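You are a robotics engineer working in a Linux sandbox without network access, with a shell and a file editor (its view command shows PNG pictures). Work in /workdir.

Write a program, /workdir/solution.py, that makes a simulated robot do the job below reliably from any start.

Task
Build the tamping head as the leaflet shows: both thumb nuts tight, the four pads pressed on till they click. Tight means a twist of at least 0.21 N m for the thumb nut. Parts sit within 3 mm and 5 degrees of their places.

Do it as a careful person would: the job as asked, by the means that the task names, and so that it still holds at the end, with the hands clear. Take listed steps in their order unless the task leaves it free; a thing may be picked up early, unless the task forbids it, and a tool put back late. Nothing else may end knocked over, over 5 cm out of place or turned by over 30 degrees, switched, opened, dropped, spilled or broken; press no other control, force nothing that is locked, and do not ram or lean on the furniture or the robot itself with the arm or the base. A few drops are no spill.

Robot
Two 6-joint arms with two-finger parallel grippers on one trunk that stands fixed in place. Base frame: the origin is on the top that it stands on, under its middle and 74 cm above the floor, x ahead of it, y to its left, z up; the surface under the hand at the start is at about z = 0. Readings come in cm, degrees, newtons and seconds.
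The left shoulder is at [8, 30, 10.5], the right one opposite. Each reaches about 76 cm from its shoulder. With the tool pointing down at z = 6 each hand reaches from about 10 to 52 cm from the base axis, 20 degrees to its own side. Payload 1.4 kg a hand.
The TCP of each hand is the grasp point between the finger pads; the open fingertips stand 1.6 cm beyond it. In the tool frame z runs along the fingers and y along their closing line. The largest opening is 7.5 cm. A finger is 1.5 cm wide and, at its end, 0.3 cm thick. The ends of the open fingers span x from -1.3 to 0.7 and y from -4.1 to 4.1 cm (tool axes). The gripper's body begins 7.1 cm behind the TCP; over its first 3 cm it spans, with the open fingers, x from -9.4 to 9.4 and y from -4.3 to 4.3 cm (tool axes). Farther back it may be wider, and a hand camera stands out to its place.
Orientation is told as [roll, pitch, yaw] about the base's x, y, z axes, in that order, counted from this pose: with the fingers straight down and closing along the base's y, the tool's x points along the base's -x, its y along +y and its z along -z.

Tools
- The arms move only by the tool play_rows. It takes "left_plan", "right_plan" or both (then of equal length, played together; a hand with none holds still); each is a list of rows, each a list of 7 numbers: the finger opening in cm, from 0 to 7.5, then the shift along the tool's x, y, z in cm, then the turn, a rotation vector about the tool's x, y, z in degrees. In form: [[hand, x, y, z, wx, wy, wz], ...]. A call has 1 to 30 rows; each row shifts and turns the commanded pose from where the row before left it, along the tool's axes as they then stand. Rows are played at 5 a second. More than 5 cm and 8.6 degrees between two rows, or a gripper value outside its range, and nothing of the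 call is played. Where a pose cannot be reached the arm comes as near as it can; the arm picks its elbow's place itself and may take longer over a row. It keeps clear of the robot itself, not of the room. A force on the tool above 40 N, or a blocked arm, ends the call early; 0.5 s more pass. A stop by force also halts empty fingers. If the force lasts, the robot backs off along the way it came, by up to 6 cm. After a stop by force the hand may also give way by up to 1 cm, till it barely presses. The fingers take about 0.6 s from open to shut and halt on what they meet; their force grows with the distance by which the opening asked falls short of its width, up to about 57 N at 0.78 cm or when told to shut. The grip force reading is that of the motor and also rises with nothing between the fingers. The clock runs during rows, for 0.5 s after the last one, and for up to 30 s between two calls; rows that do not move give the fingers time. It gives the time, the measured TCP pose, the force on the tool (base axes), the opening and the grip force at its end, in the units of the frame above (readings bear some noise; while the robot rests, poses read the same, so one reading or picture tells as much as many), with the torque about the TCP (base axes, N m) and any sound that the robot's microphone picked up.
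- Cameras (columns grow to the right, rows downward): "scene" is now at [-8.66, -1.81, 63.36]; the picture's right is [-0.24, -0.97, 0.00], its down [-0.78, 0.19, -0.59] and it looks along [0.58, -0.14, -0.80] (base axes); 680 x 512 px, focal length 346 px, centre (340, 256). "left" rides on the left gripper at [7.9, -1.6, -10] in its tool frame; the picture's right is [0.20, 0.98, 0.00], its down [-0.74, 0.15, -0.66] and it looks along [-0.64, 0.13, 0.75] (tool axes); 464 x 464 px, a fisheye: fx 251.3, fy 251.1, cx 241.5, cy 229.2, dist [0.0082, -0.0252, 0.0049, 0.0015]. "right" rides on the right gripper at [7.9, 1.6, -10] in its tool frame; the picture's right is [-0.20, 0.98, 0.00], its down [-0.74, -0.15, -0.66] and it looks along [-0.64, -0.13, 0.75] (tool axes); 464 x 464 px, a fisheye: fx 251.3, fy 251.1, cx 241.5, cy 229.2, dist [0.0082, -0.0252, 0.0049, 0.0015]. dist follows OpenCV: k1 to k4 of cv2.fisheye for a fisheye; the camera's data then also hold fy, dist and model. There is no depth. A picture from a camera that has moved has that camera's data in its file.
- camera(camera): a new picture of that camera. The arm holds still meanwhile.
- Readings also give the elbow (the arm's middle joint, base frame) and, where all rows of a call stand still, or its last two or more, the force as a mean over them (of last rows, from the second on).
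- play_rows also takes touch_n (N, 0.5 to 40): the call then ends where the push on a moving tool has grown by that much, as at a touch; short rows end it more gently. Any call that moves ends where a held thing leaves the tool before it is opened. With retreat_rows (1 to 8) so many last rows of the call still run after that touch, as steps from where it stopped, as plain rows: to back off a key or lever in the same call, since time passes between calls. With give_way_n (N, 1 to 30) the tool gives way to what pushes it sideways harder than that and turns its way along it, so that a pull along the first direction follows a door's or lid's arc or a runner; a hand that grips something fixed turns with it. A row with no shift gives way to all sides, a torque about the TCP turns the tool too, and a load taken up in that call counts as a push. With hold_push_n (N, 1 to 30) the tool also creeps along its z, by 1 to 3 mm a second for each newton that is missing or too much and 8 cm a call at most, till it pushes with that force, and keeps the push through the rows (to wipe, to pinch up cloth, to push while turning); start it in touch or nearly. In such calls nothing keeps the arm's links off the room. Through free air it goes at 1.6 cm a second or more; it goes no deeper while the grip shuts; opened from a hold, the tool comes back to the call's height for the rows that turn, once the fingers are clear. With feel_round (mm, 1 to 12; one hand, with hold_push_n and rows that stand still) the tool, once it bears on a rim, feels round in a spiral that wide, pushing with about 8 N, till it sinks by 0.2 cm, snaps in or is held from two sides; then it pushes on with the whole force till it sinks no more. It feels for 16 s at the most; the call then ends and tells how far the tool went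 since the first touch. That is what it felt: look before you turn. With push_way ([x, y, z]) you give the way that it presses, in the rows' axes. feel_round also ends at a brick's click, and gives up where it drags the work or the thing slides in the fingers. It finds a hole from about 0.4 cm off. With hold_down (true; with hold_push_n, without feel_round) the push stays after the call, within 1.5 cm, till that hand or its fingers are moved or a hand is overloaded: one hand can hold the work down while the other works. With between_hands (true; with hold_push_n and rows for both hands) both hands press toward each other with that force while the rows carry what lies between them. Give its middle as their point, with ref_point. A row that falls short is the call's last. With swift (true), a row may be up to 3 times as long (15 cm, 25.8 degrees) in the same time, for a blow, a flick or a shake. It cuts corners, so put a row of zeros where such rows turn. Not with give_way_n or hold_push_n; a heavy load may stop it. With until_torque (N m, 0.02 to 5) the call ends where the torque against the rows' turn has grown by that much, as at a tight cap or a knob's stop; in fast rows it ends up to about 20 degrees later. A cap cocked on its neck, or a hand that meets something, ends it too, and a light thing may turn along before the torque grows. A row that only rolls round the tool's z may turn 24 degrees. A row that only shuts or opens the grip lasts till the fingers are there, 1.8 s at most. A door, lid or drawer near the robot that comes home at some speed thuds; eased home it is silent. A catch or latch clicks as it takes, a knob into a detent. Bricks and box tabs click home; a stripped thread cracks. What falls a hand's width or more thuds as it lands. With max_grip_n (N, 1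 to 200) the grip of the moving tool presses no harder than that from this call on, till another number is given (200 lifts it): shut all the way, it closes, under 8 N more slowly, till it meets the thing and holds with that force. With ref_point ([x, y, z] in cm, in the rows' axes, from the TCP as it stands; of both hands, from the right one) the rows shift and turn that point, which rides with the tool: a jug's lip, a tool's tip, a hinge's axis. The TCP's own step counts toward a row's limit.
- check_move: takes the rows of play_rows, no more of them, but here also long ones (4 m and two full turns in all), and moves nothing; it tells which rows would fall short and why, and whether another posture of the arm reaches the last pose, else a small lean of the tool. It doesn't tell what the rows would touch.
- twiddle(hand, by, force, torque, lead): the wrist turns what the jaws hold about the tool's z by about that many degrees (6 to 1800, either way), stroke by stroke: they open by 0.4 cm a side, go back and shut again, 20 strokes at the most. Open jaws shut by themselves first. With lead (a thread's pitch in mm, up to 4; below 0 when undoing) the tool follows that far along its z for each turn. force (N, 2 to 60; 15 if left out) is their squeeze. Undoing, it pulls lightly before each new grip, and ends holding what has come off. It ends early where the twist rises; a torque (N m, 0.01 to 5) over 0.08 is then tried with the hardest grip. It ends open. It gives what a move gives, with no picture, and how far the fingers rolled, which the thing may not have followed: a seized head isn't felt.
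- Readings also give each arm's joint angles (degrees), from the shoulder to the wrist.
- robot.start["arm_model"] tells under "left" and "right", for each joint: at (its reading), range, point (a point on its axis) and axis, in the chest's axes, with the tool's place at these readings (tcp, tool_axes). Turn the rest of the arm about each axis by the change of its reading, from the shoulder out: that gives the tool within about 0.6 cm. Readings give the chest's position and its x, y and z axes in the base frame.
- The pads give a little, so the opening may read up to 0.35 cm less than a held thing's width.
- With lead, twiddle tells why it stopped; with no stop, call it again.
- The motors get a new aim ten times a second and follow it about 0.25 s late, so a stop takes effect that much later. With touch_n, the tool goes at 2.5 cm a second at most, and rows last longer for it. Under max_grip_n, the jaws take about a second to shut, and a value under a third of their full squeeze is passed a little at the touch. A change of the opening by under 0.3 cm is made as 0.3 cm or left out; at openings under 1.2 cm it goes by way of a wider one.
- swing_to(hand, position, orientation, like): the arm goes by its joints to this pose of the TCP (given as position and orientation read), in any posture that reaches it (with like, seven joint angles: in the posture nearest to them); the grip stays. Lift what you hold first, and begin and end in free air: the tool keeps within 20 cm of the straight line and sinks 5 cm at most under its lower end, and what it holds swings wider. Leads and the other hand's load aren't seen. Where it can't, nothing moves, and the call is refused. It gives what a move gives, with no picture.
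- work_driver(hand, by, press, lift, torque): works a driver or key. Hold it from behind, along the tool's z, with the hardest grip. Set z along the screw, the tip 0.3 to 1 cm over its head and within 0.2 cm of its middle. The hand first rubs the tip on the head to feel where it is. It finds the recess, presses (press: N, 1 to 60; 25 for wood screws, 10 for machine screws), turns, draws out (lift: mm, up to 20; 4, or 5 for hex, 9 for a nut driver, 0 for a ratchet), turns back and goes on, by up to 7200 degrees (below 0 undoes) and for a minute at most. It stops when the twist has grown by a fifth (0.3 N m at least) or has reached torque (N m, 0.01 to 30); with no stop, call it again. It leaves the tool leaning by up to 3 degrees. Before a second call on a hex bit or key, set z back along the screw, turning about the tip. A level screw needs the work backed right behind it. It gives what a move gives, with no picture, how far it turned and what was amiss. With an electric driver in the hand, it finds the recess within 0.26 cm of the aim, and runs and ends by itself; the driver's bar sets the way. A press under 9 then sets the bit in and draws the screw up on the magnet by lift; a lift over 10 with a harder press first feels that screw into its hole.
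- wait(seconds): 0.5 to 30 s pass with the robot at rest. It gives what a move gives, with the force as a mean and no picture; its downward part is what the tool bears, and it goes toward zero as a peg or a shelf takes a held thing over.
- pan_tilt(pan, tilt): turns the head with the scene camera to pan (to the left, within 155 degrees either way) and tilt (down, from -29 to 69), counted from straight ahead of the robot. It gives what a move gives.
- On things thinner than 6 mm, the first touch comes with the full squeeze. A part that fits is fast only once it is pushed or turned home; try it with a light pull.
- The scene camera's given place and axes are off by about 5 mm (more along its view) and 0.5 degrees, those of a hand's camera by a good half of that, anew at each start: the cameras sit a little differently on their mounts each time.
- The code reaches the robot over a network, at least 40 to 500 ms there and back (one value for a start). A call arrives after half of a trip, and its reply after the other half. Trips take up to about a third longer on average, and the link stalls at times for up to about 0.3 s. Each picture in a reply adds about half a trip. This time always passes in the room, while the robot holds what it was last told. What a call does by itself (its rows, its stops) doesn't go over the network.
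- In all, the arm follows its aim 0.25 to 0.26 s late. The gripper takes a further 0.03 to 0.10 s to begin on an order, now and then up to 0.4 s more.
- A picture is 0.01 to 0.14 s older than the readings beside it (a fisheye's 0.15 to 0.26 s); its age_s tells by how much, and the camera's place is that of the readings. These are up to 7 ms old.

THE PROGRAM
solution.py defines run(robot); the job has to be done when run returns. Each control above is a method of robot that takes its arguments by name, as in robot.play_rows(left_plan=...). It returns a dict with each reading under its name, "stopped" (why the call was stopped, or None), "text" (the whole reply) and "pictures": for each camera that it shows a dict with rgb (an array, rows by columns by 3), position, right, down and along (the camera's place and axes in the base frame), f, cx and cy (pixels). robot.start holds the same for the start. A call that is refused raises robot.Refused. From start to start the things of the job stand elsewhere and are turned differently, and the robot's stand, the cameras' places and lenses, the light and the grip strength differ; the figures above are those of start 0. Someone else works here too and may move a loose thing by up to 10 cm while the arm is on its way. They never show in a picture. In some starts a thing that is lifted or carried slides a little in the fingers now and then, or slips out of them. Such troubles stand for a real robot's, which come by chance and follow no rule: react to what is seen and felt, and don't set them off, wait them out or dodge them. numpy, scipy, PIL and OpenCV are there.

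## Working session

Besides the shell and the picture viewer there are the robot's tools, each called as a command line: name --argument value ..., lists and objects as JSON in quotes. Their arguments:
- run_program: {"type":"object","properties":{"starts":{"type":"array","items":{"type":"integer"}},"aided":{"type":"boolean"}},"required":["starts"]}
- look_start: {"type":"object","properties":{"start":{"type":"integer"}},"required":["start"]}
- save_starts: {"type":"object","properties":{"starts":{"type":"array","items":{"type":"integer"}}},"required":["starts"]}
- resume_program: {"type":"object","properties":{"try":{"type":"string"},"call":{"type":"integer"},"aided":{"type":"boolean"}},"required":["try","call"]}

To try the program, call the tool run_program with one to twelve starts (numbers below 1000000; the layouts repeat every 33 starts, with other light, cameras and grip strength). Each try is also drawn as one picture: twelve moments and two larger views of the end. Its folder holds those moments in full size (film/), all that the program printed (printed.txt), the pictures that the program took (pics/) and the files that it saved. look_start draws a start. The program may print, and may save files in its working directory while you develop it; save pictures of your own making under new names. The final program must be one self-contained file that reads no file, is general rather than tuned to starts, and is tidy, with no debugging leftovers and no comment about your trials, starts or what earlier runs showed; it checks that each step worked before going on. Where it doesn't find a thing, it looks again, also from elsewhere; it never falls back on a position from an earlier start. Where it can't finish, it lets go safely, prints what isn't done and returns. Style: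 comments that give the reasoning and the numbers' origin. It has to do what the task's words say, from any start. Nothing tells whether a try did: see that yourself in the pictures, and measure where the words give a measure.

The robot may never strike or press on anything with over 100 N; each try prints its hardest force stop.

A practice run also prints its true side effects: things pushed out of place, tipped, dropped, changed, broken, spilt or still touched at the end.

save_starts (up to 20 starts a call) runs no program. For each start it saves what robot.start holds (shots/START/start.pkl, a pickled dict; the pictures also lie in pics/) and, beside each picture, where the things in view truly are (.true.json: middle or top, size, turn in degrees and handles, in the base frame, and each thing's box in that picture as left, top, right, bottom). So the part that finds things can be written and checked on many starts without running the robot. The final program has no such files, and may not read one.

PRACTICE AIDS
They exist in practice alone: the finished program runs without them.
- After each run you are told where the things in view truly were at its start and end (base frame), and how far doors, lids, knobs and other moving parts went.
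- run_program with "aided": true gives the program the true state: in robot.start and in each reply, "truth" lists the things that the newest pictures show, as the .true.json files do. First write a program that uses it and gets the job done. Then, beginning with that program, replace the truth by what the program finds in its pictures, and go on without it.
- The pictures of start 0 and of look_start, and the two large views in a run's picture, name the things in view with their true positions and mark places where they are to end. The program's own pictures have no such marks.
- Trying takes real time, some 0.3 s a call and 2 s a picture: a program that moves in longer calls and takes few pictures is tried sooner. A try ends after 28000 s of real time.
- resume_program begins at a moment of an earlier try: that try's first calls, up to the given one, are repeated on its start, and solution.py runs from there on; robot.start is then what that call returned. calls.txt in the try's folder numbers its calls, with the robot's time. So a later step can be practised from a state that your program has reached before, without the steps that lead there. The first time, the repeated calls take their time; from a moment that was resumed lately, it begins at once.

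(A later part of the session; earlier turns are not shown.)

```bash
cd /workdir && wc -l src/*.py && cat src/8b_handling.py
```

```text
   152 src/1_geometry.py
   266 src/2_parts.py
   161 src/3_sight.py
   112 src/3b_spot.py
   150 src/4_linkage.py
   246 src/5_arm.py
   105 src/6_belief.py
   189 src/7_plan.py
   264 src/8_bench.py
   395 src/8b_handling.py
   305 src/9_job.py
  2345 total


# ---------------------------------------------------------------------------- handling a part

SOCKET = 1.0  # how deep a pad sits on its rod
# How high over its seat a part first meets what it goes onto.
ENTRY = {BARREL: SPIGOT_TOP - DECK, ROD: BARREL_TOP - SPIGOT_TOP, PLATE: ROD_TOP - BARREL_TOP,
         NUT: STUD_TOP - PLATE_TOP, PAD: SOCKET}
HOVER = 1.6  # cm over the entry at which a part arrives; a long move ends within 1 cm
LIFT = 3.5  # cm over a grasp at which the open fingertips are clear of the part
GRIP = 50  # N
SHOVE = 3.5  # cm; a thing that is not part of the job may end up to 5 cm out of its place
RELAY = 5.0  # the effort that setting a part down and taking it anew counts for
LEAN_COST = np.where((LEANS < -30) | (LEANS > 40), np.inf, ((LEANS - 10) / 20) ** 2)  # the camera sees a seat best at 10


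def wide(kind):
    return min(kind.width + 2.6, WIDE_OPEN)


def narrow(kind):
    return kind.width + 1.5


def likeliest(misses):
    """Where to try next, given the offsets that did not go in. The pictures are good to some 0.15 cm,
    and the tightest fit, that of the plate, takes 0.13 cm."""
    steps = np.arange(-0.6, 0.61, 0.03)
    offsets = box(steps, steps, [0])
    chance = np.exp(-0.5 * (length(offsets) / 0.16) ** 2)
    for miss in misses:
        chance *= 1 - 0.9 * np.exp(-(length(offsets - miss) / 0.15) ** 4)
    return offsets[cv2.GaussianBlur(chance.reshape(len(steps), -1), (0, 0), 2.5).argmax()]


class Handling(Bench):
    """Takes parts, carries them and puts them down."""

    def __init__(self, robot):
        super().__init__(robot)
        self.setbacks = []  # arm, lean and place of each try that failed
        self.attempt = None  # the same for the try that is under way
        self.shoved = False

    # ---- choosing

    def wariness(self, arm, place):
        """By lean, what failed tries at a place add to the effort."""
        return sum((1.0 + 4 * (np.arange(len(LEANS)) == lean) for who, lean, where in self.setbacks
                    if who is arm and length(where - place) < 2.5), np.zeros(len(LEANS)))

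    def picking(self, arm, part):
        """By lean and yaw, the effort of taking a part off the mat or putting it there."""
        tools, solids = part.frame @ grips(part.kind, part.tilt), self.fixtures(arm, part)
        costs = effort(arm, tools, LIFT, narrow(part.kind), solids, guided=False)
        will_do = costs < np.inf
        eyes = (tools[will_do] @ arm.mount)[:, :3, 3] + LIFT * Z
        costs[will_do] += 6 * hidden(solids, carry(part.frame, part.kind.grip * Z), eyes, 0.6)
        return costs + self.wariness(arm, part.place)[:, None]

    def placing(self, arm, kind, seat):
        """By lean, the effort of putting a part on a seat. It may lie a few degrees off in the hand."""
        frame = arm.manifold @ seat
        costs = effort(arm, frame @ grips(kind), ENTRY[kind] + HOVER, narrow(kind), self.fixtures(arm))
        return costs.min(1) + LEAN_COST + self.wariness(arm, frame[:3, 3])

    def spots(self, kind, count, tilt=0):
        """Free places for a part. What lies between the robot, the manifold and the parts is surely bench."""
        arm = self.arms[0]
        corners = np.vstack([solid.corners for solid in ROBOT[-2:] + MAST[:1] + self.work_solids(arm)] + self.stood)
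        bench = Solid(np.vstack([corners * (1, 1, 0) + z * Z for z in (-9, 9)]))
        places = box(range(8, 50, 2), range(-40, 41, 2), [0])
        yaws = np.arange(0, 360 if tilt else max(kind.symmetry, 1), 15)
        frames = kind.resting(tilt, yaws, places[:, None]).reshape(-1, 4, 4)
        balls = carry(frames, kind.balls[:, :3]), kind.balls[:, 3]
        gaps = clearance(balls, self.fixtures(arm) + [foot(arm)], -9)
        frames = frames[(gaps > min(3.5, 0.8 * gaps.max())) & (bench.distance(balls[0]).max(1) < 3)]
        return [Thing(kind, frame) for frame in np.random.default_rng(0).permutation(frames)[:count]]

    def cheapest(self, parts, targets):
        """The easiest move of one of the parts: its effort, the arm, the part, the lean and the target.
        Each target comes with an arm and that arm's efforts there, by lean."""
        picks = {arm: np.array([self.picking(arm, part).min(1) for part in parts]) for arm in self.ready_arms()}
        fallen, moves = np.array([part.tilt > 0 for part in parts]), [(np.inf,)]
        for arm, there, target in targets if parts else []:
            costs = picks[arm] + there + 0.3 * (abs(arm.joints - STOWED)[1:].max() < 6)
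            if not isinstance(target, Thing):
                costs[fallen] = np.inf  # only a part that has stood on the mat lies true enough in the hand for a seat
            part, lean = np.unravel_index(np.argmin(costs), costs.shape)
            moves.append((costs[part, lean], arm, parts[part], lean, target))
        return min(moves, key=lambda move: move[0])

    def relays(self, kind, tilt, targets):
        """Spots on the mat as targets; their efforts include that of going on from there to one of these."""
        relays = []
        for spot in self.spots(kind, 200 if tilt else 100, tilt):
            there = {arm: self.picking(arm, spot).min(1) for arm in self.ready_arms()}
            rest = min((there[arm] + costs).min() for arm, costs, _ in targets)
            relays += [(arm, costs + rest + RELAY, spot) for arm, costs in there.items()]
        return relays

    def onward(self, kind, seats):
        """The easiest move to a seat, or else to a spot on the mat from which the part can go on with the other
        arm or another lean. So close to the mat the hand can turn a part over by little more than a right
        angle, so a fallen one may first have to be laid on its side, the way round that suits."""
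        parts = self.parts(kind)
        targets = [(arm, self.placing(arm, kind, seat), seat) for arm in self.ready_arms() for seat in seats]
< truncated lines 178-198 >
...ot in spots]))
        return min(moves, key=lambda move: move[0])

    def shove(self, kind):
        """Slides the piston holder aside with the fingertips, once, if that clears the way to a part of this kind."""
        opening, pushes = 1.5, [(np.inf,)]
        tips = (shift(0, -4.3, 1.1) @ spins(NUT) @ pose(turns(Y, -LEANS) @ DOWN)[:, None] @ shift(*-PINCH)).reshape(-1, 4, 4)
        holders = [thing for thing in self.furniture if thing.kind is HOLDER and not self.shoved]
        for holder, spin, arm, part in itertools.product(holders, spins(HOLDER), self.ready_arms(), self.parts(kind)):
            frame, solids = holder.frame @ spin, self.fixtures(arm, holder)
            moved = Thing(HOLDER, frame @ shift(y=SHOVE))
            if clearance((carry(moved.frame, HOLDER.balls[:, :3]), HOLDER.balls[:, 3]), solids, -9) > 0.5:
                costs = (effort(arm, frame @ tips, LIFT, opening, solids + holder.solids(), False)
                         + effort(arm, moved.frame @ shift(y=1.2) @ tips, LIFT, opening, solids, False))
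                then = effort(arm, part.frame @ grips(kind, part.tilt), LIFT, narrow(kind), solids + moved.solids(), False)
                pushes.append((costs.min() + then.min(), arm, holder, moved, frame @ tips[np.argmin(costs)]))
        cost, *push = min(pushes, key=lambda push: push[0])
        if cost == np.inf:
            return False
        arm, holder, moved, tool = push
        print('TEST shove %.1f' % cost, arm.side, holder.place, moved.place, to_step(tool), self.robot.n)  #DBG
        self.make_room(arm, arm.linkage.solve(tool))
        arm.opening = opening
        self.travel(arm, overlook(arm, tool, self.obstacles(arm)))
        was = holder.frame
        self.look_around(arm, holder.place)
        tool, moved.frame = (holder.frame @ inv(was) @ frame for frame in (tool, moved.frame))
        self.travel(arm, arm.linkage.above(tool, LIFT))
        arm.settle(tool, PINCH, 1.0, 0.2)
        arm.lower(PINCH, carry(tool, PINCH)[2])
        gap = clearance(arm.balls(arm.joints, opening), holder.solids(), -9)
        self.shoved, holder.frame, holder.doubt = True, moved.frame, 1.0
        arm.glide(shift(*(SHOVE + gap) * moved.frame[:3, 1]) @ arm.tool, 0.4, free=False)
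        self.rise(arm, LIFT)
        self.visit(holder.place)
        print('TEST shoved', holder.place, gap, self.robot.n)  #DBG
        return True

    def plan(self, kind, seats):
        """The next move: an arm, a loose part, a lean, and a seat or a spot on the mat."""
        cost, *move = self.onward(kind, seats)
        if cost == np.inf:  # from the head, a far part may seem 2 cm off
            for part in self.parts(kind):
                self.visit(part.site)
            cost, *move = self.onward(kind, seats)
        if cost == np.inf:
            cost, *move = self.clearing(kind)
        if cost == np.inf and self.shove(kind):
            cost, *move = self.onward(kind, seats)
        if cost == np.inf:
            self.mislaid = True
            raise Trouble(f'no arm can get a {kind.name} to its place')
        print('plan', move[1].kind.name, '%.1f' % cost, move[0].side, move[1].site[:2], move[1].tilt, LEANS[move[2]], (move[3].site[:2], move[3].tilt) if isinstance(move[3], Thing) else move[3][0, 3])  #DBG
        return move

    def easiest(self, arm, costs, tools):
        """Of tool poses with their efforts, the number of the best one that is not far to turn to."""
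        if costs.min() == np.inf:
            raise Trouble(f'the {arm.side} hand cannot get there')
        return np.argmin(costs + np.nan_to_num(abs(arm.linkage.solve(tools)[:, 5] - arm.joints[5])) / 400)

    # ---- taking

    def track(self, arm, part, tool):
        """Looks at a part from above a tool pose, to see that it is still about there."""
        place, tilt = part.place, part.tilt
        self.travel(arm, overlook(arm, tool, self.obstacles(arm)))
        if part in self.look_around(arm, place):
            self.strike_off(part)
            raise Trouble(f'a {part.kind.name} is not where it was')
        if length(part.place - place) > 4 or part.tilt != tilt:
            raise Trouble(f'a {part.kind.name} rests otherwise than it seemed to')

    def opening_for(self, arm, kind, joints, *without):
        """The fingers open wide for a part, unless its neighbours are close."""
        gap = room(arm, joints, arm.balls(joints, wide(kind)), self.fixtures(arm, *without), -9, wide(kind))
        return wide(kind) if gap.min() > 0.7 else narrow(kind)

    def pick(self, arm, part, lean):
        kind, tilt = part.kind, part.tilt
        self.attempt = arm, lean, part.place

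        def best_grip():
            choice = grips(kind, tilt)[lean]
            return choice[self.easiest(arm, self.picking(arm, part)[lean], part.frame @ choice)]

        tool = part.frame @ best_grip()
        self.make_room(arm, arm.linkage.solve(tool))
        arm.opening = wide(kind)
        self.track(arm, part, tool)
        grip = best_grip()
        arm.anchor()
        postures = np.array([arm.linkage.solve(part.frame @ grip), arm.linkage.above(part.frame @ grip, LIFT)])
        arm.opening = self.opening_for(arm, kind, postures, part)
        self.travel(arm, postures[1])
        span = 10.0 if kind.symmetry else 5.0 if tilt % 180 else 0.0
        for doubt, within, leeway in (part.doubt, 0.3, 2.5), (0.15, 0.1, 1.0):
            place, view = part.place, arm.look()
            # From just over the mat, a part's edges may not show against what lies behind it.
            there = self.refine(arm, view, part, doubt) or (within < 0.3 and view.eye[2] < 4.5)
            if not there or part.tilt != tilt or length(part.place - place) > leeway:
                self.rise(arm, 2.5)
                self.track(arm, part, tool)
                raise Trouble(f'a {kind.name} is not between the fingers')
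            arm.settle(part.frame @ grip, PINCH, 1.0, within, span)
        height = carry(part.frame @ grip, PINCH)[2]
        for _ in range(3):
            arm.lower(PINCH, height)
            if abs(carry(arm.tool, PINCH)[2] - height) < 0.17:
                break
        arm.set_opening(0, max_grip_n=GRIP)
        if not kind.fills(arm.gap):
            raise Trouble(f'the fingers did not close on a {kind.name}')
        self.loose.remove(part)
        self.stood.append(part.place)
        # The fingers square the part up, save along their faces.
        step = to_step(inv(arm.tool) @ part.frame @ grip)
        arm.held = Thing(kind, to_pose(step * (1, 0, 1, 0, 1, 0)) @ inv(grip))
        print('  picked', step, arm.gap, self.robot.n)  #DBG
        self.sight_held(arm, arm.look())
        self.rise(arm, LIFT)
        self.check_hold(arm)

    def check_hold(self, arm):
        if not arm.held.kind.fills(arm.gap):
            raise Trouble(f'a {arm.held.kind.name} has slipped out of the hand')

    def sight_held(self, arm, view):
        """Finds how the part lies in the hand. It can only slide and turn along the fingers' faces."""
        self.check_hold(arm)
        held, carried = arm.held, Thing(arm.held.kind, arm.tool @ arm.held.frame)
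        view.blockers = arm.in_the_way() + self.work_solids(arm) + self.loose_solids()
        closing, falling = np.outer(*[held.frame[1, :3]] * 2), np.outer(*[carried.frame[2, :3]] * 2)
        lever = np.eye(6)
        lever[:3, 3:] = np.radians(np.cross(np.eye(3), carry(inv(held.frame), PINCH)))
        # The picture of a squat part hardly tells a tilt from a shift, and its weight can only draw it straight down.
        sway = 0.35 if held.kind in (NUT, PAD) else 1.0
        for slide, turn in (0.2, 2.0), (0.6, 8.0):
            spread = np.zeros((6, 6))
            spread[:3, :3] = 0.04 ** 2 * closing + slide ** 2 * (sway ** 2 * (np.eye(3) - closing) + (1 - sway ** 2) * falling)
            spread[3:, 3:] = (sway * turn) ** 2 * closing + 0.4 ** 2 * (np.eye(3) - closing)
            fit = arm.sight(view, carried.frame, carried.outline, lever @ spread @ lever.T, in_hand=True)
            print('  held', to_step(inv(arm.tool @ held.frame) @ fit.frame), '%.2f %d' % (fit.share, fit.count))  #DBG
            if fit.good():
                held.frame = inv(arm.tool) @ fit.frame
                return True
        return False

    def rise(self, arm, height):
        """Lifts the hand straight up, or by the shoulder where that is out of reach."""
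        try:
            arm.glide(shift(z=height) @ arm.tool)
        except Trouble:
            arm.lower(PINCH, carry(arm.tool, PINCH)[2] + height)

    # ---- putting

    def aim(self, arm):
        """Looks at the part in the hand and at the manifold. Returns the manifold's pose."""
        view = arm.look()
        self.sight_held(arm, view)
        old = arm.manifold  #DBG
        seen = self.sight_work(arm, view)
        print('  work', None if seen is None else to_step(inv(old) @ seen), '%.2f %d' % (view.rec['fits'][-1]['share'], view.rec['fits'][-1]['count']))  #DBG
        return seen

    def aside(self, arm, tool):
        """The plate hides what is under it. A posture beside a tool pose that shows enough of it."""
        across = carry(arm.manifold, Y) - arm.manifold[:3, 3]
        outline, choices = joint_outline(self.work()), []
        for distance in 5, -5, 7, -7, 2.5, -2.5, 0:
            moved = shift(*distance * across) @ tool
            joints, camera = arm.linkage.solve(moved), moved @ arm.mount
            if distance and not (arm.linkage.leeway(joints - arm.errors[:6]) > 1.5 and room(
                    arm, joints, arm.balls(joints, arm.gap, arm.held), self.fixtures(arm), 0, arm.gap) > 0.5):
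                continue
            points = carry(arm.manifold, outline(carry(inv(arm.manifold), camera[:3, 3]))[:, :3])
            blockers = [solid.at(moved) for solid in finger_solids(arm.gap) + [PALM]] + arm.held.solids(moved)
            shown = ~hidden(blockers, camera[:3, 3], points) & (off_axis(camera, points[:, None]) < 50)
            choices.append((min(shown.sum(), 85), joints))
        print('  aside', [c[0] for c in choices])  #DBG
        return max(choices, key=lambda choice: choice[0])[1]

    def bring(self, arm, seat):
        """Carries the held part over a seat. Returns the seat, turned as suits the arm."""
        kind, lift = arm.held.kind, ENTRY[arm.held.kind] + HOVER
        seats = seat @ spins(kind)
        tools = arm.manifold @ seats @ inv(arm.held.frame)
        best = self.easiest(arm, effort(arm, tools, lift, narrow(kind), self.fixtures(arm), lenient=True), tools)
        tool = shift(z=lift) @ tools[best]
        joints = self.aside(arm, tool) if kind is PLATE else arm.linkage.solve(tool)
        self.make_room(arm, joints)
        self.travel(arm, joints)
        return seats[best]

    def height(self, arm, goal):
        return (arm.tool @ arm.held.frame)[2, 3] - goal[2, 3]

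    def enter(self, arm, seat, misses):
        """Tries to get the held part started on its seat. Returns its goal as found, or None. Barrels and rods
        stand loose and tip at a push from the side, so it only dips straight down, and lifts to try again."""
        held, entry = arm.held, ENTRY[arm.held.kind]
        span = 7.0 if held.kind.symmetry else 0.0
        seen = self.aim(arm)
        if seen is None:
            self.find_manifold()
            raise Trouble('the manifold is not where it was')
        arm.settle(shift(z=entry) @ seen @ seat @ inv(held.frame), held.place, 0.8, 0.3, span)
        again = None if held.kind is PLATE else self.aim(arm)  # the plate now hides the manifold
        goal = (seen if again is None else again) @ seat
        for _ in range(6):
            offset = likeliest(misses)
            arm.settle(shift(*offset + entry * Z) @ goal @ inv(held.frame), held.place, 0.8, 0.07, span)
            for depth in 0.9, 1.3, 1.8:  # on, if it was friction that stopped the shoulder, or a chamfer
                arm.lower(held.place, goal[2, 3] + entry - depth, free=False)
                sunk = entry - self.height(arm, goal)
                if sunk > 0.5 or (sunk < 0.22 and arm.pressing() > 0.5):
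                    break
            self.check_hold(arm)
            landed = (carry(arm.tool, held.place) - goal[:3, 3]) * (1, 1, 0)
            print('  dip', offset[:2], landed[:2], 'z %.2f press %.2f' % (self.height(arm, goal) - entry, arm.pressing()), to_step(inv(goal) @ arm.tool @ held.frame)[3:], self.robot.n)  #DBG
            misses.append(offset)
            if sunk > 0.45:
                # The plate may have dragged the rods aside, or they may have led it.
                return shift(*((landed + offset) / 2 if held.kind is PLATE else landed)) @ goal
            arm.lower(held.place, goal[2, 3] + entry + 0.9)
        return None

    def sink(self, arm, goal):
        """Lowers the held part onto its goal in short steps, so that a jam meets little force.
        Tells whether it got there."""
        stalls = 0
        while (before := self.height(arm, goal)) > 0.15 and stalls < 2:
            arm.glide(shift(z=max(before - 1.2, -0.35)) @ goal @ inv(arm.held.frame), 0.4, free=False)
            stalls = stalls + 1 if self.height(arm, goal) > before - 0.2 else 0
            print('  sink', to_step(inv(goal) @ arm.tool @ arm.held.frame))  #DBG
        return self.height(arm, goal) < 0.45

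    def let_go(self, arm):
        kind = arm.held.kind
        arm.relax()
        arm.set_opening(self.opening_for(arm, kind, arm.joints[None]))
        arm.held = None
        self.rise(arm, LIFT)

    def set_down(self, arm, spot):
        """Puts the held part down on a free spot of the mat."""
        kind = spot.kind
        frames = spot.frame @ spins(kind)
        tools = frames @ inv(arm.held.frame)
        best = self.easiest(arm, effort(arm, tools, LIFT, narrow(kind), self.fixtures(arm), False, True), tools)
        self.make_room(arm, arm.linkage.solve(tools[best]))
        self.travel(arm, overlook(arm, tools[best], self.obstacles(arm)))
        self.look_around(arm, spot.place)
        if clearance((carry(spot.frame, kind.balls[:, :3]), kind.balls[:, 3]), self.loose_solids(), -9) < 1.5:
            raise Trouble('a spot on the mat is no longer free')
        self.travel(arm, arm.linkage.above(tools[best], LIFT))
        self.sight_held(arm, arm.look())
        arm.glide(shift(z=1.3) @ frames[best] @ inv(arm.held.frame), 0.5)
        while (before := self.height(arm, frames[best])) > -1.2:  # down till the mat bears it
            arm.glide(shift(z=before - 0.8) @ frames[best] @ inv(arm.held.frame), 0.4, free=False)
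            print('  down', to_step(inv(frames[best]) @ arm.tool @ arm.held.frame), arm.pressing())  #DBG
            if self.height(arm, frames[best]) > before - 0.25:
                break
        frame = arm.tool @ arm.held.frame @ inv(spins(kind)[best])
        part = Thing(kind, levelled(frame, spot.tilt, spot.place[2]), 0.5)
        self.let_go(arm)
        self.loose.append(part)
```

```bash
cd /workdir && cat src/9_job.py
```

```text
# ---------------------------------------------------------------------------- the job

# The seats on the manifold, in the leaflet's order.
SEATS = {kind: [shift(x, 0, z) for x in xs] for kind, xs, z in [
    (BARREL, PORTS, DECK), (ROD, PORTS, SPIGOT_TOP), (PLATE, [0], BARREL_TOP), (NUT, STUDS, PLATE_TOP),
    (PAD, PORTS, ROD_TOP - SOCKET)]}
THREAD = 0.125  # cm for each turn (M8)
NUT_START = 0.75  # how high over the plate a nut comes to rest on its stud, unturned
NUT_PINCH = 1.2
NUT_OPENING = 4.5
STROKE_STEP = 8  # degrees
# The twist as read, in N m: 0.21 are asked for, and the wrist's friction adds 0.08. A weak grip may slip
# before TIGHT is reached; then FIRM has to do.
TIGHT = 0.36
FIRM = 0.31


class Job(Handling):

    def vacant(self, kind):
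        taken = [thing.place[0] for thing in self.fitted if thing.kind is kind]
        return [seat for seat in SEATS[kind] if seat[0, 3] not in taken]

    def fit(self, kind, left):
        """Fits a part of this kind, so that so many of its seats are left."""
        for _ in range(6):
            if len(self.vacant(kind)) <= left:
                mark(self, '%s%d' % (kind.name[-3:], left))  #DBG
                return
            if self.mislaid or not self.parts(kind):
                self.search(kind)
            self.calibrate_arms()
            arm, part, lean, target = self.plan(kind, self.vacant(kind))
            self.pick(arm, part, lean)
            if isinstance(target, Thing):
                self.attempt = arm, lean, target.place
                self.set_down(arm, target)
            else:
                self.attempt = arm, lean, carry(arm.manifold, target[:3, 3])
                self.join(arm, target)
        raise Trouble(f'a {kind.name} does not get within reach of its place')

    def join(self, arm, seat):
        kind, misses, arm.clicked = arm.held.kind, [], False
        for _ in range(4):
            goal = self.enter(arm, self.bring(arm, seat), misses)
            if goal is None:
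                continue
            if kind is NUT or (self.press if kind is PAD else self.sink)(arm, goal):
                break
            self.rise(arm, ENTRY[kind] + HOVER - self.height(arm, goal))
            if kind is PAD:  # the push has tilted it in the fingers, so it has to be taken anew
                raise Trouble('a pad does not click')
        else:
            raise Trouble(f'a {kind.name} does not go home')
        part = Thing(kind, shift(z=NUT_START * (kind is NUT)) @ seat)
        self.let_go(arm)
        self.fitted.append(part)
        self.confirm(arm, part)

    def confirm(self, arm, part):
        """Checks that a fitted part is on its seat, from here or else from farther off."""
        if self.inspect(arm, part):
            return
        around = carry(arm.manifold, part.place + part.kind.top * Z) + 7 * circle(4)
        for joints in lookouts(arm, around, self.obstacles(arm), 3, (14, 24)):
            self.travel(arm, joints)
            if self.inspect(arm, part):
                return
        self.fitted.remove(part)
        self.mislaid = True
        raise Trouble(f'a {part.kind.name} has not stayed in its place')

    def inspect(self, arm, part):
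        """Whether a fitted part is seen in its place; against the bright manifold it may seem 0.5 cm off."""
        view = arm.look()
        seen = self.sight_work(arm, view)
        frame = (arm.manifold if seen is None else seen) @ part.frame
        view.blockers = arm.in_the_way() + self.work_solids(arm, part)
        fit = view.find(frame, part.kind.outline, deviations(0.2, 0.2, 0.3, 2, 2, 1))
        print('  inspect', seen is not None, to_step(inv(frame) @ fit.frame), '%.2f %d' % (fit.share, fit.count))  #DBG
        return fit.good(0.45, 12) and length(fit.frame[:3, 3] - frame[:3, 3]) < 0.75

    def press(self, arm, goal):
        """Presses the held pad down ever harder. Tells whether it clicked."""
        for force in (6, 12, 18, 24, 28, 32):
            if arm.clicked:
                break
            command = arm.bearing(carry(arm.tool, arm.held.place), -force * Z)
            arm.steady(list(np.linspace(arm.command, command, 4)[1:]), free=False)
            print('  press', force, to_step(inv(goal) @ arm.tool @ arm.held.frame), arm.reply[arm.side + '_contact_force'])  #DBG
        return arm.clicked

    # ---- the nuts

    def stroke(self, nut):
        """An arm and its tool poses, in the nut's frame, for the longest clockwise stroke. The wrist's
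        last axis passes beside the fingers, so the whole arm has to circle the stud."""
        leans = np.arange(-10, 41, 10)
        heights = NUT_PINCH + np.maximum(leans, 0) / 80  # a leaning finger's front corner dips towards the plate
        pinches = pose(turns(Y, -leans) @ DOWN, np.outer(heights, Z)) @ shift(0, 0, -PINCH[2])
        tools = pose(turns(Z, -np.arange(0, 720, STROKE_STEP))) @ pinches[:, None]
        best = (0,)
        for arm in self.ready_arms():
            frame = arm.manifold @ shift(nut.place[0], 0, PLATE_TOP)
            costs = effort(arm, frame @ tools, NUT_START + 1.6, NUT_OPENING, self.fixtures(arm, nut))
            costs += self.wariness(arm, carry(arm.manifold, nut.place))[np.searchsorted(LEANS, leans), None]
            joints = arm.linkage.solve(frame @ tools)
            for lean, cost, row, postures in zip(leans, costs, tools, joints):
                smooth = np.isfinite(cost[:-1] + cost[1:]) & (np.nan_to_num(abs(np.diff(postures, axis=0))).max(1) < 20)
                for first in range(360 // STROKE_STEP):
                    count = np.argmin(np.r_[smooth[first:first + 27], False])
                    if count > 2:
                        merit = count / (1 + abs(lean) / 80 + cost[first:first + count + 1].mean() / 20)
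                        best = max(best, (merit, arm, lean, row[first:first + count + 1]), key=lambda entry: entry[0])
        if not best[0]:
            raise Trouble('no arm can turn a thumb nut')
        print('stroke', best[1].side, best[2], STROKE_STEP * (len(best[3]) - 1), '%.1f' % best[0])  #DBG
        _, arm, lean, tools = best
        self.attempt = arm, np.searchsorted(LEANS, lean), carry(arm.manifold, nut.place)
        return arm, tools

    def reach_nut(self, nut):
        """Brings open fingers over a nut. Returns the arm and the tool poses of its stroke."""
        arm, tools = self.stroke(nut)
        hover = arm.linkage.solve(shift(z=1.6) @ arm.manifold @ nut.frame @ tools[0])
        self.make_room(arm, hover)
        arm.opening = NUT_OPENING
        self.travel(arm, hover)
        arm.anchor()
        if not self.inspect(arm, nut):
            raise Trouble('a thumb nut is not to be seen on its stud')
        arm.settle(arm.manifold @ nut.frame @ tools[0], PINCH, 0.8, 0.2)
        return arm, tools

    def grip_nut(self, arm, nut, tools, force):
        """Centres the fingers on a nut and shuts them. Returns the postures of the stroke."""
        tools = arm.manifold @ nut.frame @ tools
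        pinch = carry(tools[0], PINCH)
        if length((carry(arm.tool, PINCH) - pinch)[:2]) > 0.25:
            arm.settle(tools[0], PINCH, 0, 0.15)
        for _ in range(2):
            if abs(carry(arm.tool, PINCH)[2] - pinch[2]) > 0.22:
                arm.lower(PINCH, pinch[2])
        e = to_step(inv(tools[0]) @ arm.tool)[:3]  #DBG
        arm.set_opening(0, max_grip_n=force)
        print('  grip', force, e, arm.gap, self.robot.n)  #DBG
        if not NUT.fills(arm.gap):
            raise Trouble('the fingers did not close on a thumb nut')
        return arm.linkage.solve(tools)

    def release_nut(self, arm, nut, tools, path):
        """Opens the fingers and takes them back to the start of the stroke. Returns how far they had got."""
        steps = np.argmin(length(path - arm.joints))
        print('    turned', steps * STROKE_STEP, to_step(inv(arm.linkage.place(path[steps])) @ arm.tool)[:3], arm.reply[arm.side + '_wrist_torque'][2], arm.reply['stopped'])  #DBG
        nut.frame[2, 3] = max(nut.place[2] - THREAD * steps * STROKE_STEP / 360, PLATE_TOP)
        if not NUT.fills(arm.gap):
            raise Trouble('the fingers slipped off a thumb nut')
        arm.relax()
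        arm.set_opening(NUT_OPENING)
        arm.follow(arm.linkage.solve(arm.manifold @ nut.frame @ tools[steps::-1]))
        return steps * STROKE_STEP

    def twist_on(self, arm, nut, tools):
        """Turns the gripped nut on in small steps, each by what the wrist's twist still lacks. Returns the
        twist that it stands, as a mean of four readings, since they scatter by 0.04 N m."""
        angle, twists = 0, [0, 0, 0]
        while len(twists) < 19 and np.mean(twists[-4:]) <= TIGHT and angle < STROKE_STEP * (len(tools) - 2):
            angle += np.clip((TIGHT + 0.1 - twists[-1]) / STIFFNESS[5], 0, 2.2)
            arm.play(arm.lead([arm.linkage.solve(arm.manifold @ nut.frame @ pose((0, 0, -angle)) @ tools[0])]) * 3)
            twists.append(arm.reply[arm.side + '_wrist_torque'][2])
        print('    twist %.1f' % angle, np.array(twists[3:]), '%.1f' % to_step(inv(arm.manifold @ nut.frame) @ arm.tool @ inv(tools[0]))[5], arm.reply[arm.side + '_gripper_force'])  #DBG
        return np.mean(twists[-4:])

    def screw(self, nut, gap=-np.inf):
        """Turns a nut down till it is tight or, counting the turns, till a gap is left between it and the
        plate. Returns the angle that it went."""
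        arm, tools = self.reach_nut(nut)
        total, stops, tight = 0, 0, False
        while total < 9 * 360 and stops < 6:
            steps = int(min((nut.place[2] - PLATE_TOP - gap) / THREAD * 360 / STROKE_STEP, len(tools) - 1))
            if tight or steps < 2:
                self.rise(arm, 2.0)
                self.inspect(arm, nut), self.inspect(arm, next(thing for thing in self.fitted if thing.kind is PLATE))  #DBG
                return total
            # This grip slips before the thread could strip.
            path = self.grip_nut(arm, nut, tools[:steps + 1], 35)
            free = arm.play(arm.lead(path[1:]), until_torque=0.25)
            angle = self.release_nut(arm, nut, tools, path)
            stops += not free or angle == 0
            if not free:
                path = self.grip_nut(arm, nut, tools, 200)
                tight = self.twist_on(arm, nut, tools) > (TIGHT if stops < 3 else FIRM)
                angle += self.release_nut(arm, nut, tools, path)
            total += angle
            if tight:
                nut.frame[2, 3] = PLATE_TOP
        raise Trouble('a thumb nut does not get tight')

    def fasten(self):
        """The studs stand outside the barrels, so a nut that is run home alone levers the plate's other
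        end up. So the first nut stops just short; then they are tightened in turn, till one no longer gives."""
        first, second = (thing for thing in self.fitted if thing.kind is NUT)
        self.persist(self.screw, first, 0.04)
        for number, nut in enumerate([second, first] * 3):
            if self.persist(self.screw, nut) < 45 and number > 1:
                mark(self, 'tight')  #DBG
                return
        raise Trouble('the thumb nuts keep coming loose')

    # ---- the whole

    def recover(self):
        """Gets the hands clear and empty after a step has failed."""
        if self.attempt:
            self.setbacks.append(self.attempt)
        self.attempt = None
        for arm in self.arms:
            if arm.held and not arm.held.kind.fills(arm.gap):
                arm.held, self.mislaid = None, True
                self.slipped.append(arm.tool[:3, 3] * (1, 1, 0))
            if not arm.held and arm.opening == 0:
                arm.relax()
                arm.set_opening(min(arm.gap + 1.5, WIDE_OPEN))
            for _ in range(4):
                centres, radii = arm.balls(arm.joints, arm.gap, arm.held)
                if clearance((centres, radii), self.loose_solids() + self.work_solids(arm)) < 1.2:
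                    self.rise(arm, 1.5)
            if arm.held:
                self.set_down(arm, self.handiest(arm))

    def handiest(self, arm):
        """The easiest spot for the held part, upright if that can be."""
        kind = arm.held.kind
        spots = [spot for tilt in kind.tilts[:2] for spot in self.spots(kind, 40, tilt)]
        return min(spots, key=lambda spot: spot.tilt + effort(
            arm, spot.frame @ spins(kind) @ inv(arm.held.frame), LIFT, narrow(kind), self.fixtures(arm), False).min())

    def persist(self, step, *arguments):
        """Does a step; when it fails, puts things right and takes it up again."""
        for number in itertools.count():
            try:
                if number:
                    self.recover()
                result, self.attempt = step(*arguments), None
                return result
            except Trouble as trouble:
                print('TROUBLE', trouble, self.robot.n, traceback.format_exc().split('\n')[-5].strip()[-40:])  #DBG
                mark(self, 'trouble%d' % self.robot.n)  #DBG
                if number == 7:
                    raise
                print(f'Trying again, as {trouble}.')

    def calibrate_arms(self):
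        if not self.ready_arms():
            for arm in self.arms:
                self.calibrate(arm)
        if not self.ready_arms():
            self.find_manifold()
            raise Trouble("the hands' cameras do not make out the manifold")

    def get_ready(self):
        for arm in self.arms:
            arm.anchor()
        self.survey()
        for arm in self.arms:
            if not arm.calibrated:
                self.calibrate(arm)
        mark(self, 'ready')  #DBG

    def fit_all(self, kind):
        for left in reversed(range(len(SEATS[kind]))):
            self.persist(self.fit, kind, left)

    def withdraw(self):
        """Puts down what is still in a hand and gets both hands clear."""
        self.recover()
        for arm in self.arms:
            self.park(arm)


def run(robot):
    job = Job(robot)
    steps = [('looking the bench over', job.persist, job.get_ready),
             ('fitting the barrels', job.fit_all, BARREL),
             ('fitting the piston rods', job.fit_all, ROD),
             ('fitting the guide plate', job.fit_all, PLATE),
             ('starting the thumb nuts', job.fit_all, NUT),
             ('tightening the thumb nuts', job.fasten),
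             ('pressing the pads on', job.fit_all, PAD)]
    for number, (_, step, *arguments) in enumerate(steps):
        try:
            step(*arguments)
        except Trouble as trouble:
            print(f"Giving up, as {trouble}. Not done: {', '.join(name for name, *_ in steps[number:])}.")
            break
    else:
        print('The tamping head is built.')
    try:
        job.persist(job.withdraw)
    except Trouble as trouble:
        print(f'The hands could not be withdrawn, as {trouble}.')
    mark(job, 'end')  #DBG
```

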